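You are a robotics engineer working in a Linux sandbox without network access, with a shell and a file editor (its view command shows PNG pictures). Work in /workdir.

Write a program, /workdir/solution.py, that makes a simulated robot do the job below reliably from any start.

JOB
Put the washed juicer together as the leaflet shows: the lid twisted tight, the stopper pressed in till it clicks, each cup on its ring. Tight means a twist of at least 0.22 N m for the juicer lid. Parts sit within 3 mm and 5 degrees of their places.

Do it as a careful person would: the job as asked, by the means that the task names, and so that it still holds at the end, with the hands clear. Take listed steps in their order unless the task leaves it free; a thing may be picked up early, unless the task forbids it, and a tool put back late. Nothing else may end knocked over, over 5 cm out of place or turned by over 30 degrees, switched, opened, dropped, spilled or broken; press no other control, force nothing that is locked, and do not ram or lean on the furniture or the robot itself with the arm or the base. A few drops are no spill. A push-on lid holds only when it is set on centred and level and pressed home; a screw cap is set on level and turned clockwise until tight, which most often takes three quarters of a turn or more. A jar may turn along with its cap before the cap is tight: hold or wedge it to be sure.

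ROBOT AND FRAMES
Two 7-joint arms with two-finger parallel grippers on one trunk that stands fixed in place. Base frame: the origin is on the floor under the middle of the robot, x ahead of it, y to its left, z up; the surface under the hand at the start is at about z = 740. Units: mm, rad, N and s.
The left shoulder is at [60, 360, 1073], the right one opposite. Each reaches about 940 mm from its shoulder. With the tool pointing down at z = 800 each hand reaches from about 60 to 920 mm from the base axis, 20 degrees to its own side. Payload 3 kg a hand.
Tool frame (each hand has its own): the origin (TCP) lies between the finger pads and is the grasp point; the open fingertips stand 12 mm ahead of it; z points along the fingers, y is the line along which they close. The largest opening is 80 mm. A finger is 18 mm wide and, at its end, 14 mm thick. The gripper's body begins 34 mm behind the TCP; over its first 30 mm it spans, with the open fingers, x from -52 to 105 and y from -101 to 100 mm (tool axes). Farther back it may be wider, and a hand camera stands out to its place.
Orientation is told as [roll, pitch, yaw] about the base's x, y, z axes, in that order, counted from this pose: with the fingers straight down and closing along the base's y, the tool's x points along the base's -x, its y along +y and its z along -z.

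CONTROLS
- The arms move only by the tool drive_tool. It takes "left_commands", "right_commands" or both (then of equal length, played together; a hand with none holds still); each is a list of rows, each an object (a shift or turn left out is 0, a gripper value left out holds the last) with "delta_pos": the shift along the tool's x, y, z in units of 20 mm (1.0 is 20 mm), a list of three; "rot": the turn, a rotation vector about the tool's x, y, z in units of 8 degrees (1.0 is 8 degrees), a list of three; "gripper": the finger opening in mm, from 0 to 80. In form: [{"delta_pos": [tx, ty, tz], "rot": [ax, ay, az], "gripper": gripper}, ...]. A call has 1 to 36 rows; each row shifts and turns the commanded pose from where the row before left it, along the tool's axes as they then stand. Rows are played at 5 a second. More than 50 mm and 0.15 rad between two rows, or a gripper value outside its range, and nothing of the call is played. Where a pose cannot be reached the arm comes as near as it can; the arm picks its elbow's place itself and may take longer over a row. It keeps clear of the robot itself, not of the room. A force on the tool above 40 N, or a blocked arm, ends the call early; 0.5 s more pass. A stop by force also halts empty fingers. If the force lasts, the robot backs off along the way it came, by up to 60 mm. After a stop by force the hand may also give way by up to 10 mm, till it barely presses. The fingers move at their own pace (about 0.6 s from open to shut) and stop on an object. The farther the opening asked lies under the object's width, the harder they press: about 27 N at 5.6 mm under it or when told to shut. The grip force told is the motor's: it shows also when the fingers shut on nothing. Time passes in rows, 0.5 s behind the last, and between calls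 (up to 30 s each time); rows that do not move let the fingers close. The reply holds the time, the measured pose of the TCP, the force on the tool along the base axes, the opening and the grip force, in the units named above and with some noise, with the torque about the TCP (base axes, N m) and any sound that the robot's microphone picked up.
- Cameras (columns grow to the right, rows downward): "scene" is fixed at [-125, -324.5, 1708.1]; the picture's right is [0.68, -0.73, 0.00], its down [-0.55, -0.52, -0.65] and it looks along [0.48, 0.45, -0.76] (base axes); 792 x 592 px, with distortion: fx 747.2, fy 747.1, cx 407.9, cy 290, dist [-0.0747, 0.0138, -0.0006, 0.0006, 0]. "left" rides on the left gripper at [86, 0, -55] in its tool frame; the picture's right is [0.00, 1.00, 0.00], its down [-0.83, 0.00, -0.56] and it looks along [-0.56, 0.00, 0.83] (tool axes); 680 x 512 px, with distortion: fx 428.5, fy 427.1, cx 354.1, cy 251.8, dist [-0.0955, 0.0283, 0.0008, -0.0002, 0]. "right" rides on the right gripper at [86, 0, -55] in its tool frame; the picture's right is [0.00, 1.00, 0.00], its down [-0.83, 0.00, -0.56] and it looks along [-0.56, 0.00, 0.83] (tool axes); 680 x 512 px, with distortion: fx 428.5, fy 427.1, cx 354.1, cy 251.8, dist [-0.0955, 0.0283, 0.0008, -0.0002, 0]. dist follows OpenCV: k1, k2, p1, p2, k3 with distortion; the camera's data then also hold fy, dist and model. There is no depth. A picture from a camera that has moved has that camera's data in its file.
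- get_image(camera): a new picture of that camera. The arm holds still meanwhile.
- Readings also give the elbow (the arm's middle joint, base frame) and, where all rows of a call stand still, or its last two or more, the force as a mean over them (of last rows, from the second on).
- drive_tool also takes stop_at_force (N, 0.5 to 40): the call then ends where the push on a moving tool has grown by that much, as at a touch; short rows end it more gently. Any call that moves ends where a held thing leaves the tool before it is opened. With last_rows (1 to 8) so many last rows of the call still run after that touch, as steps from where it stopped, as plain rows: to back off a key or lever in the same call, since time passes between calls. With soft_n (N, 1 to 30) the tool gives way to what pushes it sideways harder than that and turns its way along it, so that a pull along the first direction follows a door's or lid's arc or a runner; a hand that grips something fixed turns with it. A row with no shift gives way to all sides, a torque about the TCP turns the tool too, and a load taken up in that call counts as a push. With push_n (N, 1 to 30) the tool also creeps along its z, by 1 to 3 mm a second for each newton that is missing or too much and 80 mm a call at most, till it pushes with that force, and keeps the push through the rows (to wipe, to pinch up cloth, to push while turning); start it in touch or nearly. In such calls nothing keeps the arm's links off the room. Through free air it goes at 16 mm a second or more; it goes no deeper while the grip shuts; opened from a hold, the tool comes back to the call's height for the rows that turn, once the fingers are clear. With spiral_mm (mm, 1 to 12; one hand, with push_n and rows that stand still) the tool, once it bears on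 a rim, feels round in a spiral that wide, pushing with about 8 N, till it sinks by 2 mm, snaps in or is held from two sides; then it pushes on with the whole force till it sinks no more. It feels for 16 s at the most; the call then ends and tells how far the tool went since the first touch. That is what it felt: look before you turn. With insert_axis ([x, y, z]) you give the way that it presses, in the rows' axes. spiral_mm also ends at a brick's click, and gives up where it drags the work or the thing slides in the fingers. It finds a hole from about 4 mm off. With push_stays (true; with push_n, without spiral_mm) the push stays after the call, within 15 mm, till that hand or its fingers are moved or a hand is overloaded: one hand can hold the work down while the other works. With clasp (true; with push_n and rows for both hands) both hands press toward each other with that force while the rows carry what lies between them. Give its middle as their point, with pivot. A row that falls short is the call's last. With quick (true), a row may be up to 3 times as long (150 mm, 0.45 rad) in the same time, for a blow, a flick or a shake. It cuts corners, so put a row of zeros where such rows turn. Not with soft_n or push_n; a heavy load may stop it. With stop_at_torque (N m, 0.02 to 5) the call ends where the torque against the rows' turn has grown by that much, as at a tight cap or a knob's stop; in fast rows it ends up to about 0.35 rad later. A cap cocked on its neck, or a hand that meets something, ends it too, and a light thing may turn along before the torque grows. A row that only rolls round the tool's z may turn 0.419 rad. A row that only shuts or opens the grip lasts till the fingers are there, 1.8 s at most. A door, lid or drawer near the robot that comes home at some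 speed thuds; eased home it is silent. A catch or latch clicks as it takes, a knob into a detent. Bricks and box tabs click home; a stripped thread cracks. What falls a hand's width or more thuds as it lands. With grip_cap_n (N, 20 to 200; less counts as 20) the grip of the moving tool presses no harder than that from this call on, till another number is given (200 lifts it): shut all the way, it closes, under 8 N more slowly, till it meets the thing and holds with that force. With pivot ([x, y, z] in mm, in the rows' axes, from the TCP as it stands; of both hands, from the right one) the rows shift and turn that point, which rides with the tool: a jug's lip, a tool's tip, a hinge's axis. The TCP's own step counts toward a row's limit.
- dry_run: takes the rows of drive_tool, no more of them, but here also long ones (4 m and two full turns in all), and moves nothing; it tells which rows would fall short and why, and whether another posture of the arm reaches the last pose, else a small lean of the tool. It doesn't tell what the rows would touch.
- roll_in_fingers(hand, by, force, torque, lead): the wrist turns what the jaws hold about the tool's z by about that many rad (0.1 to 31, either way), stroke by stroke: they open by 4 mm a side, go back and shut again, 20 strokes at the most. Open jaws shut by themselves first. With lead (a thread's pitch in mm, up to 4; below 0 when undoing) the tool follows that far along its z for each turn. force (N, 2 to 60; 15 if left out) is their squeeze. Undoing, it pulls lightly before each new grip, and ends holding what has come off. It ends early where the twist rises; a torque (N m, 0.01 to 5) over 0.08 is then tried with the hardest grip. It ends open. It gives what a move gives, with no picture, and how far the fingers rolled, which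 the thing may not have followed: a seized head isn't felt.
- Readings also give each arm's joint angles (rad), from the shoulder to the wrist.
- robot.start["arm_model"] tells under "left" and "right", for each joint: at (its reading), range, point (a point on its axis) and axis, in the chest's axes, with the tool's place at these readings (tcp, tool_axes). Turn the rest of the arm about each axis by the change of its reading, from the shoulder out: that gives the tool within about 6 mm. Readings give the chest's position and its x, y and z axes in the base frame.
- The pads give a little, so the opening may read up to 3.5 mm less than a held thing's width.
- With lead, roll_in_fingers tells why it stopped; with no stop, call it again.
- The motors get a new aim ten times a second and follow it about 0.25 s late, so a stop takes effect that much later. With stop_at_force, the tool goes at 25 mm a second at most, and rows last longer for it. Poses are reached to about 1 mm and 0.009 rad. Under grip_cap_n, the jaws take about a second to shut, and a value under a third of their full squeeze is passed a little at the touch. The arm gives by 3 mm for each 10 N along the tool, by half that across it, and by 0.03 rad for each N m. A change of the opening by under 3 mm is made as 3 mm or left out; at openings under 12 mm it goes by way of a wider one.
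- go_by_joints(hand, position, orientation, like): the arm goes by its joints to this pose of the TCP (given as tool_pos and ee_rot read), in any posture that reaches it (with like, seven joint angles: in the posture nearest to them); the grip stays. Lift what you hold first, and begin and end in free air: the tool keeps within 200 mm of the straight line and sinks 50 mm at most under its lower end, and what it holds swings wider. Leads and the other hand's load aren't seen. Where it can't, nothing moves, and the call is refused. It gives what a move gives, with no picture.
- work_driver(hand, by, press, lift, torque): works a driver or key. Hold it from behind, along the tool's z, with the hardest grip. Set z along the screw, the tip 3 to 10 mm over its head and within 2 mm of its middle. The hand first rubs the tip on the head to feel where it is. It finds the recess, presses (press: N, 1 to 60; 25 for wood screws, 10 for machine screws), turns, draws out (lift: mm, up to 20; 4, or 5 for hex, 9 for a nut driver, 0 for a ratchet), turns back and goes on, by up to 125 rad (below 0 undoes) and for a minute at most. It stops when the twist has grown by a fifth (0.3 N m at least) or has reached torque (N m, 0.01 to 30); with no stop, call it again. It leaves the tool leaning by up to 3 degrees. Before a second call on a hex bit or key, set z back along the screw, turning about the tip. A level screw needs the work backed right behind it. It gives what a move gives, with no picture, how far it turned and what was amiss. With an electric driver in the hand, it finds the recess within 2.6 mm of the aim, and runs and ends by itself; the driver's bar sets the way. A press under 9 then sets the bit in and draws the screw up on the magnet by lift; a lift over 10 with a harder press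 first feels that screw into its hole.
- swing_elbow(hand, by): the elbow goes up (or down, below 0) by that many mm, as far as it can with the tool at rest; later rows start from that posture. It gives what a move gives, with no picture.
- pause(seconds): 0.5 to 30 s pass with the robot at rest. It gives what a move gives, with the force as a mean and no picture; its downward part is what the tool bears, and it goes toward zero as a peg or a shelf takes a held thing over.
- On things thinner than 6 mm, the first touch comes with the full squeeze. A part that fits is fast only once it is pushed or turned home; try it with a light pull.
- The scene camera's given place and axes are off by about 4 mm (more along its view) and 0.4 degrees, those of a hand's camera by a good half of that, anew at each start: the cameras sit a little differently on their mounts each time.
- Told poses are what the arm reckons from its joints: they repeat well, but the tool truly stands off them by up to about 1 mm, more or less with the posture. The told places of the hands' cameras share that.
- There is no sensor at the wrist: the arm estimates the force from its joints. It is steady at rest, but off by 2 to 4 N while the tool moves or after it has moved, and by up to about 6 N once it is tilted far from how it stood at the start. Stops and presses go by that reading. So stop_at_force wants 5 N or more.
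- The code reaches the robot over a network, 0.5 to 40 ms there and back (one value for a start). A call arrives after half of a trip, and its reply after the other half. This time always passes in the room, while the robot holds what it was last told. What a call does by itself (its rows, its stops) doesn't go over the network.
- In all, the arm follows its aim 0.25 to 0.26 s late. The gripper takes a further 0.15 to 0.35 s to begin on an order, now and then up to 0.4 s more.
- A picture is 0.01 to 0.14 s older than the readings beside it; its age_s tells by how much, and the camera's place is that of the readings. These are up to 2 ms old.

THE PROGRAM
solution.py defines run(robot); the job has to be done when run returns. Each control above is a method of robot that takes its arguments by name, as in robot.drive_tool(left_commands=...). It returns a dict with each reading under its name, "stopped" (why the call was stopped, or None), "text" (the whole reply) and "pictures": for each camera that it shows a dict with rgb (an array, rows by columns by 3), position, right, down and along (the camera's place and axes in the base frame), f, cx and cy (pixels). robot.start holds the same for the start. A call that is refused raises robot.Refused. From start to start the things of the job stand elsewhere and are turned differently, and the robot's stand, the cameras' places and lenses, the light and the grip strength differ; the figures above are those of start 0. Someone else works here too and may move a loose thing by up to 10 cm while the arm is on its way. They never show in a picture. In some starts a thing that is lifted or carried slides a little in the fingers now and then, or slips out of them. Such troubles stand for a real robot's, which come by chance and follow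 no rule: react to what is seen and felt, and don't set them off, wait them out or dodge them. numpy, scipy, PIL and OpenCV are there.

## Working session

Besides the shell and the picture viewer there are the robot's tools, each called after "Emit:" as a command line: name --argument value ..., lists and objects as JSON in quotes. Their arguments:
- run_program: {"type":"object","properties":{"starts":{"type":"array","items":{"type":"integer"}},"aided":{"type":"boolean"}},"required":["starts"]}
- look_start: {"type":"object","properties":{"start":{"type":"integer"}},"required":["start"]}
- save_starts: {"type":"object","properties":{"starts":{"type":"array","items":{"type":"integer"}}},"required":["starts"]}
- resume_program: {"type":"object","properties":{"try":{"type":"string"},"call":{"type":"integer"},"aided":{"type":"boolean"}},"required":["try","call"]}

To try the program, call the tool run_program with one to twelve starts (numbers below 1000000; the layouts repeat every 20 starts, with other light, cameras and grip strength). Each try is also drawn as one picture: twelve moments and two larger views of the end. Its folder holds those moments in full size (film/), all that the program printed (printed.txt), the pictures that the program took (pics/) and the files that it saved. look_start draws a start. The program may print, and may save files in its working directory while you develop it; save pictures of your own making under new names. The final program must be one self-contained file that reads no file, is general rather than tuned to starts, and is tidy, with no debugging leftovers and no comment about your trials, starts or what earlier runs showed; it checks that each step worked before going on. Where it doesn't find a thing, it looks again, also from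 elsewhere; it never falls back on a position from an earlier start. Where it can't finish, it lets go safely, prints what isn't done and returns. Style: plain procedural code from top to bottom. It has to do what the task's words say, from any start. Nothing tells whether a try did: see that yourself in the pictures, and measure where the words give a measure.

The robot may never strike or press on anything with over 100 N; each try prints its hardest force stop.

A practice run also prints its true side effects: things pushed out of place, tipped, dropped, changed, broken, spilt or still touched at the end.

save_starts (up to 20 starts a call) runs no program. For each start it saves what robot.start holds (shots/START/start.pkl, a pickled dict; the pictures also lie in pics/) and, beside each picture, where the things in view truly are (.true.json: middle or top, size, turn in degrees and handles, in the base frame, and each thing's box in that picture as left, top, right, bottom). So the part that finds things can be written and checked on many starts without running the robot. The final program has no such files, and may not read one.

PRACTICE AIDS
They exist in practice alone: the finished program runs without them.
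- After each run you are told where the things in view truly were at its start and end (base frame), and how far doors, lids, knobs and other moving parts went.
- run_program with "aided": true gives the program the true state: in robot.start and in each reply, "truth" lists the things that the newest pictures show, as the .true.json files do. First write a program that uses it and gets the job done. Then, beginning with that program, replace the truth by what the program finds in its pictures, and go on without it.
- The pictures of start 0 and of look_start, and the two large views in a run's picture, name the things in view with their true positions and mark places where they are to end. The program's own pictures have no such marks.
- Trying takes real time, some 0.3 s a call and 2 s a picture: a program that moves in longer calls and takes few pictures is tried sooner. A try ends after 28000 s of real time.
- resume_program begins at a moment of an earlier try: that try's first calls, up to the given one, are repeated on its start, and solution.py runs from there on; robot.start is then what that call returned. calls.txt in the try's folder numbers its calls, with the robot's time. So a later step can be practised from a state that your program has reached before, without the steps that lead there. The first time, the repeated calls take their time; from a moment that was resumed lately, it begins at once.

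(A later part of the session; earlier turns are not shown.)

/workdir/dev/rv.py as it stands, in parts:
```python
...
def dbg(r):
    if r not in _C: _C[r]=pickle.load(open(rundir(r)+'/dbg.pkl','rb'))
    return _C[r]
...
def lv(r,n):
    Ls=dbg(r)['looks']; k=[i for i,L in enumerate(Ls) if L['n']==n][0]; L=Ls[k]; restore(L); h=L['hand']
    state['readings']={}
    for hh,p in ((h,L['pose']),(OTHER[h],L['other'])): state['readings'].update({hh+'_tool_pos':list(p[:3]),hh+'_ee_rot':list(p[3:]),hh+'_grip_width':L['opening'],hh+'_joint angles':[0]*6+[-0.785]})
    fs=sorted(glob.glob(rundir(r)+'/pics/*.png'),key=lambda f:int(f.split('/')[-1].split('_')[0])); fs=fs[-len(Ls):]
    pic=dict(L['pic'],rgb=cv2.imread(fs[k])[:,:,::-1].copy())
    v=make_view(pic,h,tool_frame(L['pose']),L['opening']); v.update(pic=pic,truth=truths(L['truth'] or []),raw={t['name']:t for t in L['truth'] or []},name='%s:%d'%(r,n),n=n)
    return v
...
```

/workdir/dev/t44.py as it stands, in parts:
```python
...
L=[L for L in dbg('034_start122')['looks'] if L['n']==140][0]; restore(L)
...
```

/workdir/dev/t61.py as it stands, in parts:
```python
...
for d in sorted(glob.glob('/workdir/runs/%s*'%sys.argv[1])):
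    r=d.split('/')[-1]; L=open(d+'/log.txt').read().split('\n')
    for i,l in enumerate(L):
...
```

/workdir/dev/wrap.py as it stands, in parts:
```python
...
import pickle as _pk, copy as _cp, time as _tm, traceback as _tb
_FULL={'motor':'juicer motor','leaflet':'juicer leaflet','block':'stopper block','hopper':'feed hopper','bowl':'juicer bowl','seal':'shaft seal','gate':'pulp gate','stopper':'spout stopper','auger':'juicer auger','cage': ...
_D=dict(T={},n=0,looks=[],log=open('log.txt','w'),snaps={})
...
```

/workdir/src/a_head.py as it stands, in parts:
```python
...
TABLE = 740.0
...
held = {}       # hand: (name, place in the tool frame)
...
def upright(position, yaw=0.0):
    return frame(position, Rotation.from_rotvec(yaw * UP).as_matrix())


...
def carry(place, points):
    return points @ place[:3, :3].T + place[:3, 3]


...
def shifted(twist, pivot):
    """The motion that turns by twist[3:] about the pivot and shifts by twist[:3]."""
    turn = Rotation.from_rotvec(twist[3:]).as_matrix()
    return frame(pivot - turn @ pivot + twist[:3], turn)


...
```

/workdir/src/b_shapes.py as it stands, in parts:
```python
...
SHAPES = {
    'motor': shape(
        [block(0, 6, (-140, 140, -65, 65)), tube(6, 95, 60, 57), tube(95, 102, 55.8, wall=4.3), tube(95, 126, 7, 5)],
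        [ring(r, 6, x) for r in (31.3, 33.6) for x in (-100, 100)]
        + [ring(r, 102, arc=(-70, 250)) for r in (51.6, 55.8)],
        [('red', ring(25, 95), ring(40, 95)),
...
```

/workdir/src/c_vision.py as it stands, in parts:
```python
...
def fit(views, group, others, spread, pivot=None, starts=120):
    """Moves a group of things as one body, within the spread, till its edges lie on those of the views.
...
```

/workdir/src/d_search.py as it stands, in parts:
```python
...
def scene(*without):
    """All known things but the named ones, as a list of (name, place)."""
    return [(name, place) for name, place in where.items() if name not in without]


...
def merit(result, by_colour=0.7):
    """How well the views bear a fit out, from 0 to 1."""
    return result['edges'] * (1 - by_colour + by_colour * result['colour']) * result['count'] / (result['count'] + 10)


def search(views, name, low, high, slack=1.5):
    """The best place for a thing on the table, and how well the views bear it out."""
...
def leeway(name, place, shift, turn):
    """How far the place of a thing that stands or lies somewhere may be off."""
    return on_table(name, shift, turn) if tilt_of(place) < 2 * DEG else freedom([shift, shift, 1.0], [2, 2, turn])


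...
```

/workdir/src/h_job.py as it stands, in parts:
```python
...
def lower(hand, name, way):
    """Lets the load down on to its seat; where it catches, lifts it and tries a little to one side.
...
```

View /workdir/pics/a.png

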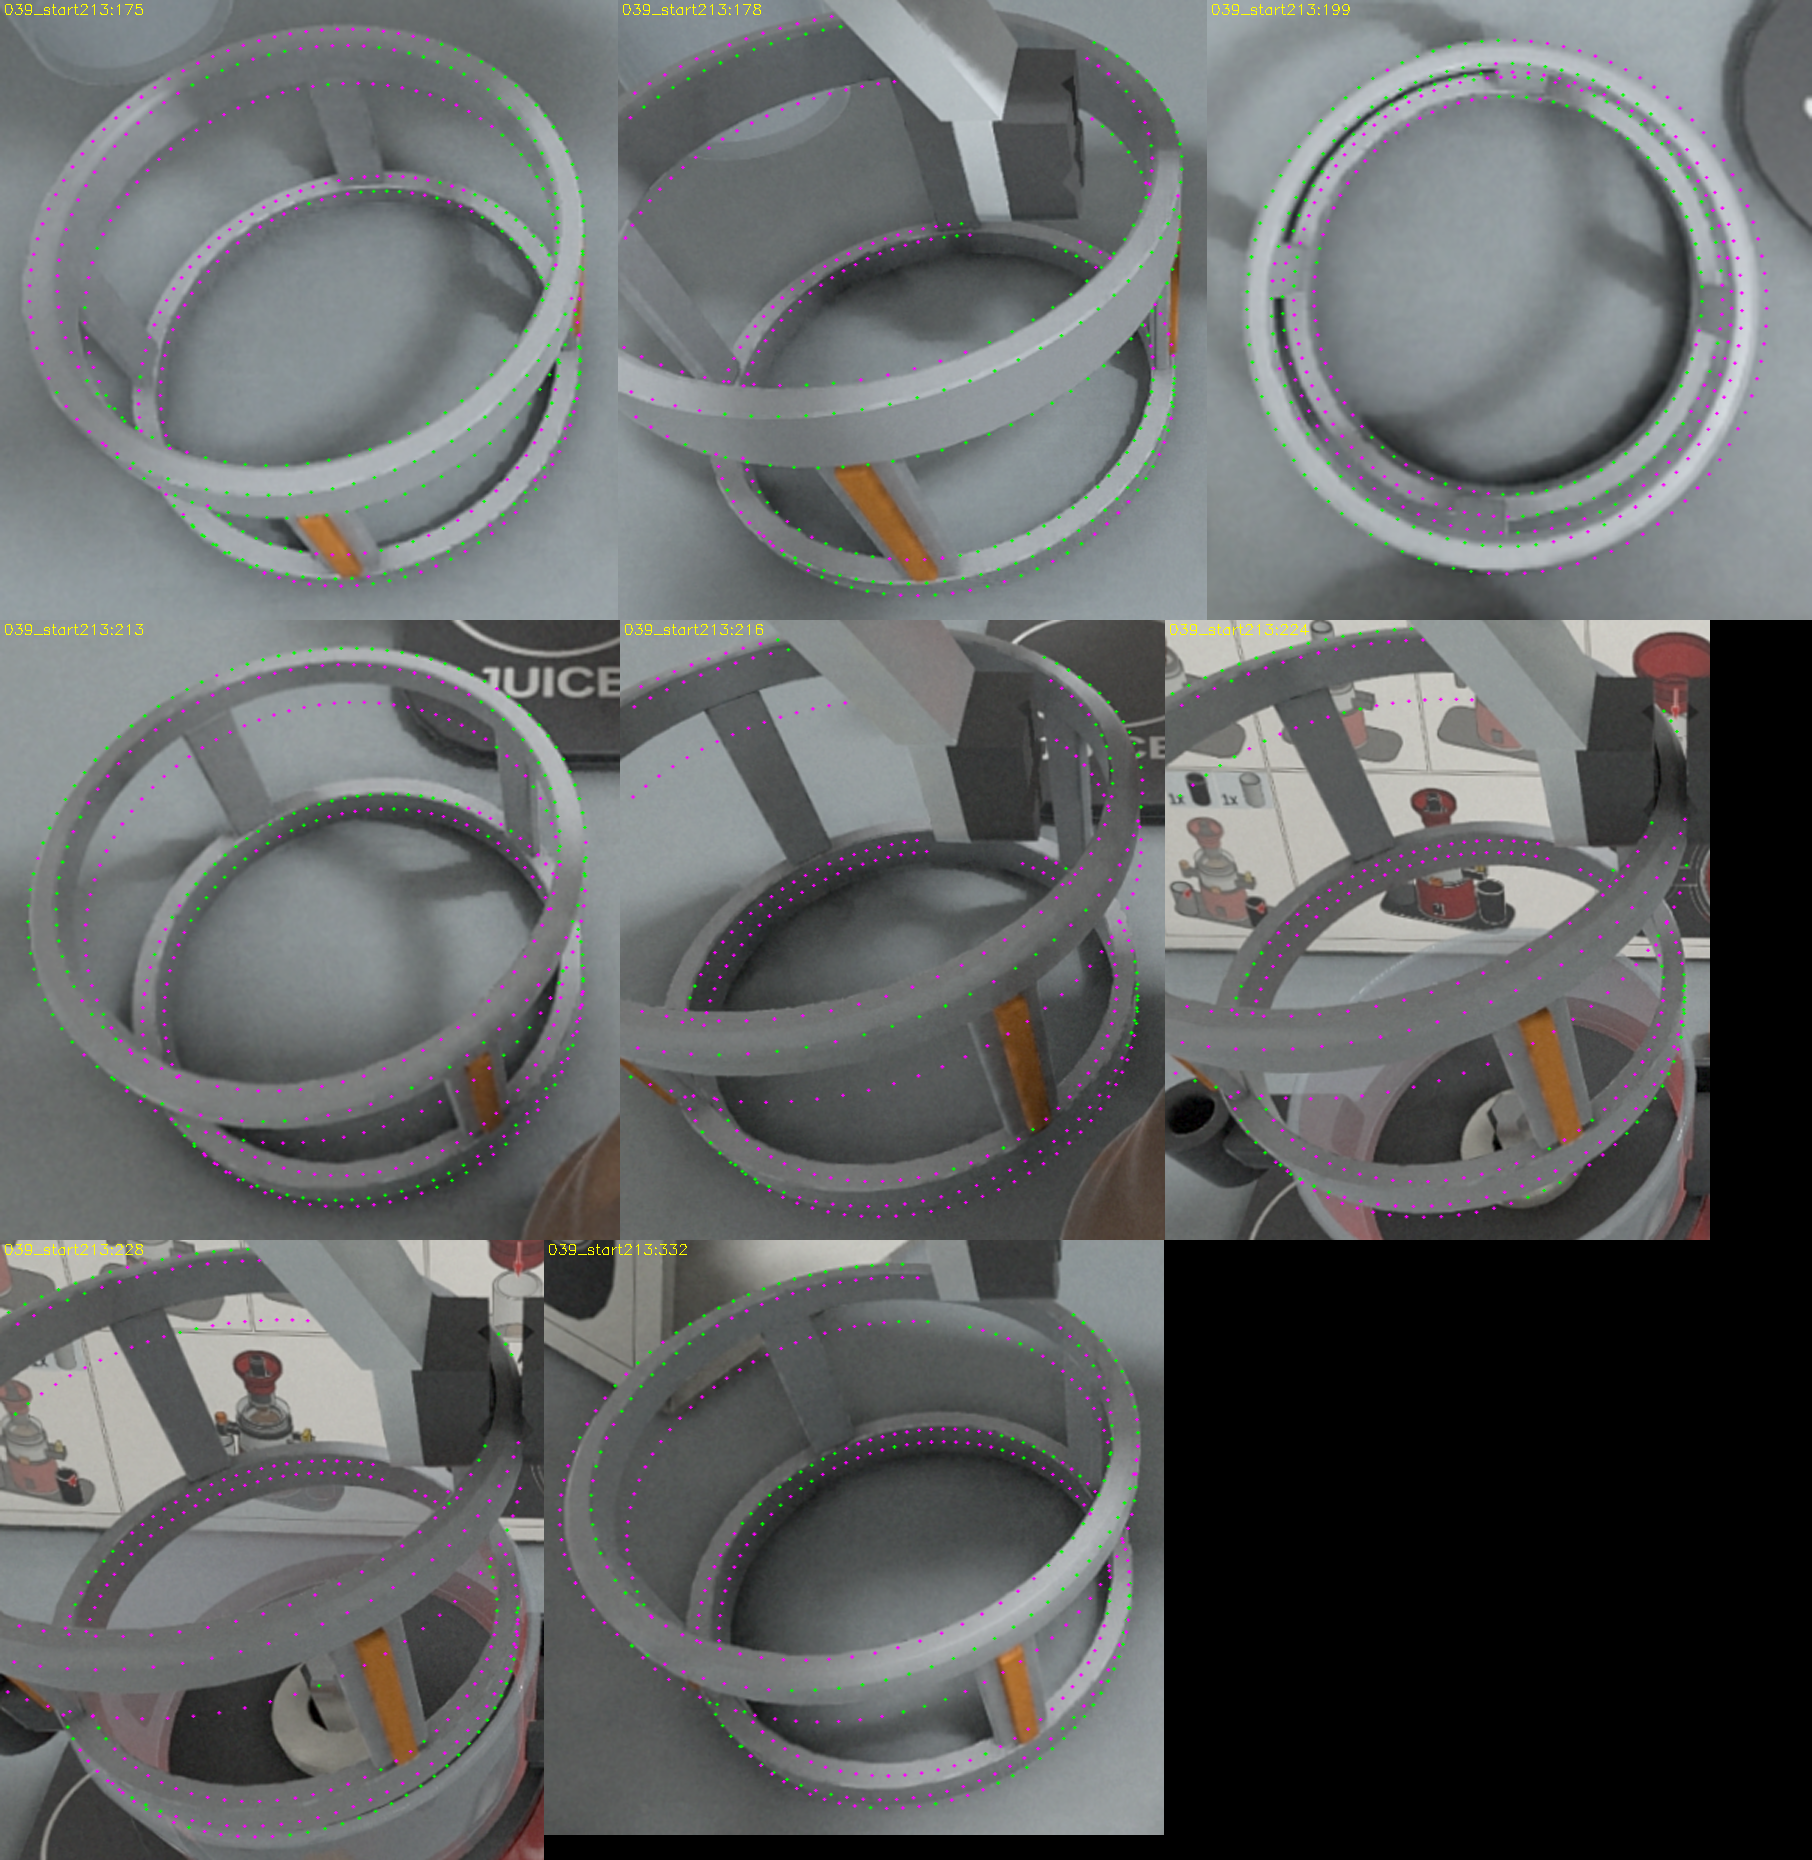

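```bash
cd /workdir/dev && export OMP_NUM_THREADS=1 OPENBLAS_NUM_THREADS=1 && cat > t62.py <<'E'
from rv import *
def both(r,ns):
    vs=[lv(r,n) for n in ns]; t=vs[-1]['raw']['sweeper cage']; held.clear()
    P=upright([*t['centre'][:2],TABLE]); mid=SHAPES['cage']['middle']; out=[]
    for way in (P,P@shifted(np.array([0,0,0,0,np.pi,0]),mid)):
        x=fit(vs,[('cage',way)],scene('cage'),leeway('cage',way,1.5,2),carry(way,mid)); out.append((round(float(x['edges']),2),round(float(x['colour']),2),x['count'],round(float(merit(x,.45)),2),round(float(merit(x)),2)))
    print(r,ns,'tilt',t['tilt'],out)
for ns in ([175],[178],[193,196,199],[213],[216],[332],[337]): both('039_start213',ns)
import re
for d in sorted(glob.glob('/workdir/runs/03[89]*')):
    t=open(d+'/log.txt').read(); r=d.split('/')[-1]
    m=re.search(r'(\d+)\s+\S+\s+fit cage',t); both(r,[int(m[1])])
    m=re.search(r'find cage.*?(\d+)\s+\S+\s+search cage',t,re.S)
    if m: N=[L['n'] for L in dbg(r)['looks']]; k=N.index(int(m[1])); both(r,N[k-2:k+1])
E
python t62.py
```

```text
039_start213 [175] tilt 0 [(0.73, 0.72, 473, 0.63, 0.58), (0.66, 0.36, 482, 0.46, 0.36)]
039_start213 [178] tilt 0 [(0.7, 0.53, 350, 0.53, 0.45), (0.48, 0.18, 387, 0.29, 0.2)]
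039_start213 [193, 196, 199] tilt 180 [(0.45, 1.0, 1361, 0.45, 0.45), (0.56, 0.67, 1397, 0.47, 0.43)]
039_start213 [213] tilt 180 [(0.47, 0.99, 473, 0.46, 0.46), (0.78, 0.53, 481, 0.6, 0.51)]
039_start213 [216] tilt 180 [(0.32, 0.93, 297, 0.3, 0.29), (0.63, 0.61, 341, 0.51, 0.45)]
039_start213 [332] tilt 180 [(0.49, 0.99, 447, 0.48, 0.48), (0.76, 0.34, 464, 0.52, 0.4)]
039_start213 [337] tilt 180 [(0.48, 0.42, 473, 0.34, 0.28), (0.77, 0.12, 483, 0.46, 0.29)]
038_start204 [252] tilt 0 [(0.72, 0.95, 475, 0.69, 0.68), (0.65, 0.4, 483, 0.46, 0.37)]
038_start205 [183] tilt 0 [(0.77, 0.99, 473, 0.76, 0.75), (0.59, 0.69, 483, 0.5, 0.45)]
038_start206 [185] tilt 0 [(0.73, 0.51, 474, 0.55, 0.47), (0.59, 0.32, 481, 0.4, 0.3)]
038_start207 [192] tilt 0 [(0.71, 0.99, 473, 0.69, 0.69), (0.62, 0.37, 482, 0.43, 0.34)]
038_start208 [149] tilt 0 [(0.72, 0.6, 472, 0.58, 0.51), (0.61, 0.22, 484, 0.39, 0.27)]
038_start209 [137] tilt 0 [(0.78, 0.99, 473, 0.76, 0.76), (0.6, 0.41, 484, 0.43, 0.35)]
038_start210 [188] tilt 0 [(0.68, 0.7, 473, 0.57, 0.52), (0.62, 0.29, 481, 0.42, 0.31)]
038_start211 [180] tilt 0 [(0.72, 0.71, 472, 0.61, 0.56), (0.66, 0.31, 484, 0.45, 0.34)]
039_start212 [175] tilt 0 [(0.76, 0.99, 472, 0.74, 0.74), (0.58, 0.61, 484, 0.47, 0.41)]
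039_start213 [175] tilt 0 [(0.73, 0.72, 473, 0.63, 0.58), (0.66, 0.36, 482, 0.46, 0.36)]
039_start213 [193, 196, 199] tilt 180 [(0.46, 1.0, 1361, 0.46, 0.45), (0.56, 0.65, 1394, 0.47, 0.42)]
039_start215 [255] tilt 0 [(0.73, 0.99, 473, 0.72, 0.72), (0.66, 0.44, 484, 0.48, 0.39)]
039_start217 [210] tilt 0 [(0.77, 0.99, 474, 0.75, 0.75), (0.6, 0.51, 480, 0.46, 0.39)]
039_start218 [146] tilt 0 [(0.74, 0.96, 472, 0.71, 0.7), (0.66, 0.44, 484, 0.49, 0.39)]
039_start218 [164, 167, 170] tilt 0 [(0.78, 0.97, 1384, 0.76, 0.75), (0.6, 0.54, 1436, 0.47, 0.4)]
039_start219 [200] tilt 0 [(0.73, 0.86, 472, 0.67, 0.65), (0.68, 0.34, 481, 0.47, 0.36)]
```

```bash
cd /workdir && sed -n '/^ 489  617.1 line_up/,/^ 526/p' runs/039_start212/log.txt | cut -c1-175 | sed 's/ el [0-9]* ey.*q13 \[[^]]*\]//'; sed -n '/^ 605  728.8 line_up/,/^ 640/p' runs/039_start212/log.txt | cut -c1-175 | sed 's/ el [0-9]* ey.*q13 \[[^]]*\]//'
```

```text
 489  617.1 line_up left stopper
 490  617.1    fit stopper q 0.57 moved [0.1, 0.9, 0.4] yaw -0.0 tilt 0.2 ERR [0.8, -0.0, 1.9] yaw 0.0 truetilt 0 age 0
 490  617.1    fit bowl q 0.51 moved [-0.5, 0.1, 0.5] yaw 0.3 tilt 0.0 ERR [0.6, 0.1, 0.5] yaw -0.0 truetilt 0 age 0
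 491  618.2      . l 1 [740.5, 197.6, 892.1] [-0.5, -15.0, -88.9] F [1.9, -0.2, -1.2] Tz -0.07 w 20.7 32.2  
 492  618.9      . l 1 [741.1, 196.1, 892.1] [0.1, -15.2, -89.6] F [1.3, -0.1, -0.2] Tz -0.15 w 20.7 32.3  
 493  620.2      . l 4 [740.1, 197.6, 883.7] [-0.3, -14.8, -89.1] F [1.1, -2.7, -1.8] Tz 0.18 w 20.7 32.2  
 494  621.7      . l 5 [740.8, 197.6, 879.3] [-0.2, -14.8, -89.1] F [0.8, -0.2, 0.0] Tz 0.06 w 20.7 32.0  stopped in row 5 (left hand): the forc
 495  622.9      . l 3 [741.2, 197.4, 879.3] [0.2, -15.4, -89.8] F [1.4, -1.6, 1.0] Tz -0.06 w 20.7 31.8  stopped in row 3 (left hand): the forc
 496  623.8      . l 2 [740.8, 197.9, 891.5] [0.2, -15.4, -89.7] F [1.5, -0.7, -1.8] Tz -0.13 w 20.7 32.3  
 496  623.8 line_up left stopper
 497  623.8    fit stopper q 0.55 moved [-0.0, 0.3, 0.1] yaw 0.0 tilt 0.4 ERR [0.8, -0.1, 1.7] yaw 0.0 truetilt 1 age 0
 497  623.8    fit bowl q 0.53 moved [-1.3, 0.0, 0.4] yaw -0.1 tilt 0.0 ERR [-0.2, 0.0, 0.4] yaw -0.2 truetilt 0 age 0
 498  624.7      . l 1 [740.3, 196.2, 891.2] [-0.2, -14.8, -89.6] F [0.6, -0.6, -1.5] Tz 0.02 w 20.7 32.1  
 499  625.5      . l 1 [740.6, 197.2, 892.5] [-0.3, -15.2, -89.1] F [1.6, -0.6, -1.2] Tz 0.11 w 20.7 32.0  
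 500  626.9      . l 4 [739.9, 196.2, 886.8] [0.3, -15.0, -89.2] F [0.8, 0.0, -1.1] Tz -0.11 w 20.7 31.9  stopped in row 4 (left hand): the forc
 501  627.6      . l 1 [740.0, 195.9, 891.4] [0.3, -15.0, -89.2] F [0.6, -0.1, -2.1] Tz -0.12 w 20.7 31.5  
 501  627.6 line_up left stopper
 502  627.6    fit stopper q 0.59 moved [0.0, 0.1, 0.0] yaw 0.0 tilt 0.4 ERR [0.1, 0.0, 1.6] yaw 0.0 truetilt 0 age 0
 502  627.6    fit bowl q 0.50 moved [-1.3, 0.1, 0.5] yaw -0.0 tilt 0.0 ERR [0.7, 0.1, 0.5] yaw -0.2 truetilt 0 age 0
 503  628.6      . l 1 [740.0, 198.4, 892.0] [-0.4, -15.3, -89.6] F [1.5, -1.5, -1.2] Tz -0.02 w 20.7 31.8  
 504  629.4      . l 1 [740.1, 198.3, 892.0] [-0.2, -14.9, -89.1] F [1.8, 0.2, -1.0] Tz 0.01 w 20.7 32.1  
 505  630.7      . l 4 [740.4, 197.6, 883.6] [0.3, -15.0, -89.7] F [1.2, -1.1, -1.0] Tz 0.08 w 20.7 32.7  
 506  632.1      . l 5 [740.6, 198.0, 879.0] [0.0, -15.2, -89.3] F [1.5, 0.2, -1.2] Tz 0.12 w 20.7 32.0  stopped in row 5 (left hand): the force
 507  633.3      . l 3 [740.7, 198.0, 879.0] [0.0, -15.2, -89.3] F [0.9, -1.0, 0.9] Tz 0.03 w 20.7 31.8  stopped in row 3 (left hand): the force
 508  634.2      . l 2 [740.8, 197.8, 890.7] [0.0, -15.2, -89.3] F [0.7, -0.9, -2.4] Tz -0.08 w 20.7 32.4  
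 508  634.2 line_up left stopper
 509  634.2    fit stopper q 0.52 moved [-0.0, 0.1, 0.0] yaw 0.0 tilt 0.1 ERR [0.8, -0.0, 1.9] yaw 0.0 truetilt 1 age 0
 509  634.2    fit bowl q 0.53 moved [-1.4, 0.3, 0.4] yaw -0.2 tilt 0.0 ERR [0.7, 0.3, 0.4] yaw -0.3 truetilt 0 age 0
 510  635.3      . l 1 [740.0, 195.7, 891.8] [0.0, -15.2, -89.3] F [0.8, 1.3, -2.5] Tz 0.04 w 20.7 32.6  
 511  636.0      . l 1 [740.1, 195.8, 891.9] [0.0, -15.2, -89.3] F [0.8, 1.3, -2.6] Tz 0.04 w 20.7 31.9  
 512  637.5      . l 4 [741.2, 195.5, 887.6] [-0.1, -15.2, -89.3] F [0.4, 0.1, 0.1] Tz 0.17 w 20.7 32.1  stopped in row 4 (left hand): the force
 513  638.2      . l 1 [741.0, 195.6, 891.9] [-0.1, -15.2, -89.3] F [1.3, -0.5, -2.0] Tz -0.03 w 20.7 32.0  
 513  638.2 line_up left stopper
 514  638.2    fit stopper q 0.54 moved [-0.0, 0.0, 0.0] yaw 0.0 tilt 0.2 ERR [-0.0, 0.8, 2.1] yaw 0.0 truetilt 1 age 0
 514  638.2    fit bowl q 0.52 moved [0.1, -0.1, -0.1] yaw 0.9 tilt 0.0 ERR [2.1, -0.1, -0.1] yaw 0.6 truetilt 0 age 0
 515  639.2      . l 1 [740.5, 199.0, 891.9] [0.0, -15.2, -89.8] F [0.9, -1.4, -1.0] Tz 0.15 w 20.7 32.2  
 516  640.5      . l 4 [740.8, 198.0, 883.5] [-0.1, -15.2, -89.3] F [1.6, -1.3, 0.2] Tz 0.1 w 20.7 32.2  
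 517  642.0      . l 5 [740.2, 198.7, 879.1] [0.0, -15.2, -89.3] F [0.7, -3.0, 0.5] Tz -0.04 w 20.7 31.7  stopped in row 5 (left hand): the forc
 518  643.3      . l 3 [740.7, 199.0, 878.7] [0.5, -15.4, -89.4] F [0.3, -1.7, 2.3] Tz 0.06 w 20.7 32.2  stopped in row 3 (left hand): the force
 519  644.2      . l 2 [740.7, 199.1, 889.6] [0.4, -15.3, -89.4] F [0.5, -1.1, -2.3] Tz -0.04 w 20.7 31.8  
 519  644.2 line_up left stopper
 520  644.2    fit stopper q 0.57 moved [0.0, 0.0, -0.0] yaw -0.0 tilt 0.4 ERR [0.8, 0.3, 1.8] yaw 0.0 truetilt 1 age 0
 520  644.2    fit bowl q 0.49 moved [-0.6, 0.9, 0.2] yaw -0.5 tilt 0.0 ERR [0.4, -0.1, 0.2] yaw 0.1 truetilt 0 age 0
 521  645.2      . l 1 [740.7, 195.4, 892.3] [0.0, -15.2, -89.8] F [0.7, 0.0, -0.7] Tz 0.11 w 20.7 32.3  
 522  645.9      . l 1 [740.6, 195.2, 891.5] [0.0, -15.2, -89.3] F [0.1, 0.0, -0.5] Tz 0.09 w 20.7 32.5  
 523  647.5      . l 4 [741.0, 195.2, 888.5] [0.0, -15.2, -89.3] F [0.3, -0.5, -0.5] Tz 0.05 w 20.7 32.4  stopped in row 4 (left hand): the forc
 524  648.6      . l 2 [740.5, 195.4, 888.5] [-0.1, -15.2, -89.3] F [0.2, 0.1, -0.5] Tz 0.07 w 20.7 31.6  stopped in row 2 (left hand): the forc
 525  649.4      . l 1 [740.5, 195.3, 891.3] [-0.1, -15.2, -89.3] F [0.1, -0.9, -1.8] Tz -0.11 w 20.7 32.2  
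 525  649.4 line_up left stopper
 526  649.4    fit stopper q 0.56 moved [-0.0, -0.0, -0.0] yaw -0.0 tilt 0.1 ERR [0.5, 0.4, 1.5] yaw 0.0 truetilt 1 age 0
```

```bash
cd /workdir/dev && cat > heights.py <<'E'
"""how high over its seat each try of lower() ended"""
import sys,glob,re,collections,numpy as np
LOW=dict(bowl=14,seal=36,cage=52,strainer=22,auger=30,lid=17,gate=22,stopper=17,hopper=17,pusher=50); LOW['pulp cup']=LOW['juice cup']=4
S=collections.defaultdict(list)
for pat in sys.argv[1:]:
  for f in sorted(glob.glob('/workdir/runs/%s*/log.txt'%pat)):
    name=None; z=None; cur=None
    for l in open(f):
        w=l.split()
        m=re.search(r'\. [lr] (\d+) \[\S+ \S+ (\S+)\]',l)
        if m:
            z=float(m[2])
            if cur:
                if m[1]=='1' and not cur['moving']: cur['top']=z
                else: cur['moving']=True; cur['low']=min(cur['low'],z)
            continue
        if len(w)<3: continue
        if w[2]=='lower': name=' '.join(w[4:])
        elif w[2] in('line_up','let_go','!!!') and name:
            if cur and cur['moving']: S[name,w[2]=='let_go'].append(round(cur['low']-cur['top']+LOW[name],1))
            cur=dict(top=z,low=1e9,moving=False) if w[2]=='line_up' else None
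            if w[2]!='line_up': name=None
for k in sorted(S):
    a=np.array(S[k]); print(k,len(a),np.percentile(a,[0,10,50,90,100]).round(1) if k[1] else np.sort(a).tolist()[::len(a)//25+1])
E
python heights.py 033 034 035 036 038 039
```

```text
('auger', False) 16 [3.0, 3.8, 4.8, 5.2, 7.1, 7.3, 9.6, 9.9, 11.5, 21.0, 24.2, 26.2, 26.4, 26.9, 27.2, 28.1]
('auger', True) 33 [-2.  -0.4  0.4  1.2  2.9]
('bowl', False) 10 [4.3, 4.9, 5.5, 5.5, 5.5, 6.0, 6.1, 6.9, 7.7, 8.2]
('bowl', True) 42 [-0.7 -0.3  0.2  0.7  1.8]
('cage', False) 36 [3.6, 4.2, 4.3, 4.4, 4.5, 4.5, 4.5, 4.6, 4.7, 4.8, 5.0, 5.2, 48.5, 49.8, 49.9, 50.2, 50.4, 51.1]
('cage', True) 33 [-1.1 -0.8 -0.2  0.6  1.2]
('gate', False) 20 [15.8, 16.1, 16.5, 17.0, 17.2, 17.9, 18.0, 18.1, 18.2, 18.3, 18.4, 18.4, 18.4, 18.4, 18.5, 18.6, 18.7, 18.8, 18.8, 19.0]
('gate', True) 31 [-0.6 -0.3  0.6  0.9  2.4]
('hopper', True) 31 [-1.2 -1.  -0.2  0.3  0.4]
('juice cup', True) 31 [-0.6 -0.2  0.5  1.1  2.1]
('lid', True) 32 [2.6 3.4 4.2 4.6 5. ]
('pulp cup', True) 31 [-1.2 -0.5  0.3  0.9  1.2]
('pusher', True) 31 [-1.  -0.4  0.2  1.1  2. ]
('seal', True) 41 [-1.1 -0.4  0.9  1.6  2.3]
('stopper', False) 20 [3.8, 4.0, 4.2, 10.6, 10.9, 11.2, 11.2, 11.3, 11.3, 11.4, 11.7, 12.3, 12.4, 12.7, 13.1, 13.5, 13.8, 13.8, 14.0, 14.2]
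('stopper', True) 31 [0.  1.  2.1 2.6 2.9]
('strainer', True) 33 [-0.8  0.1  0.8  1.7  2.1]
```

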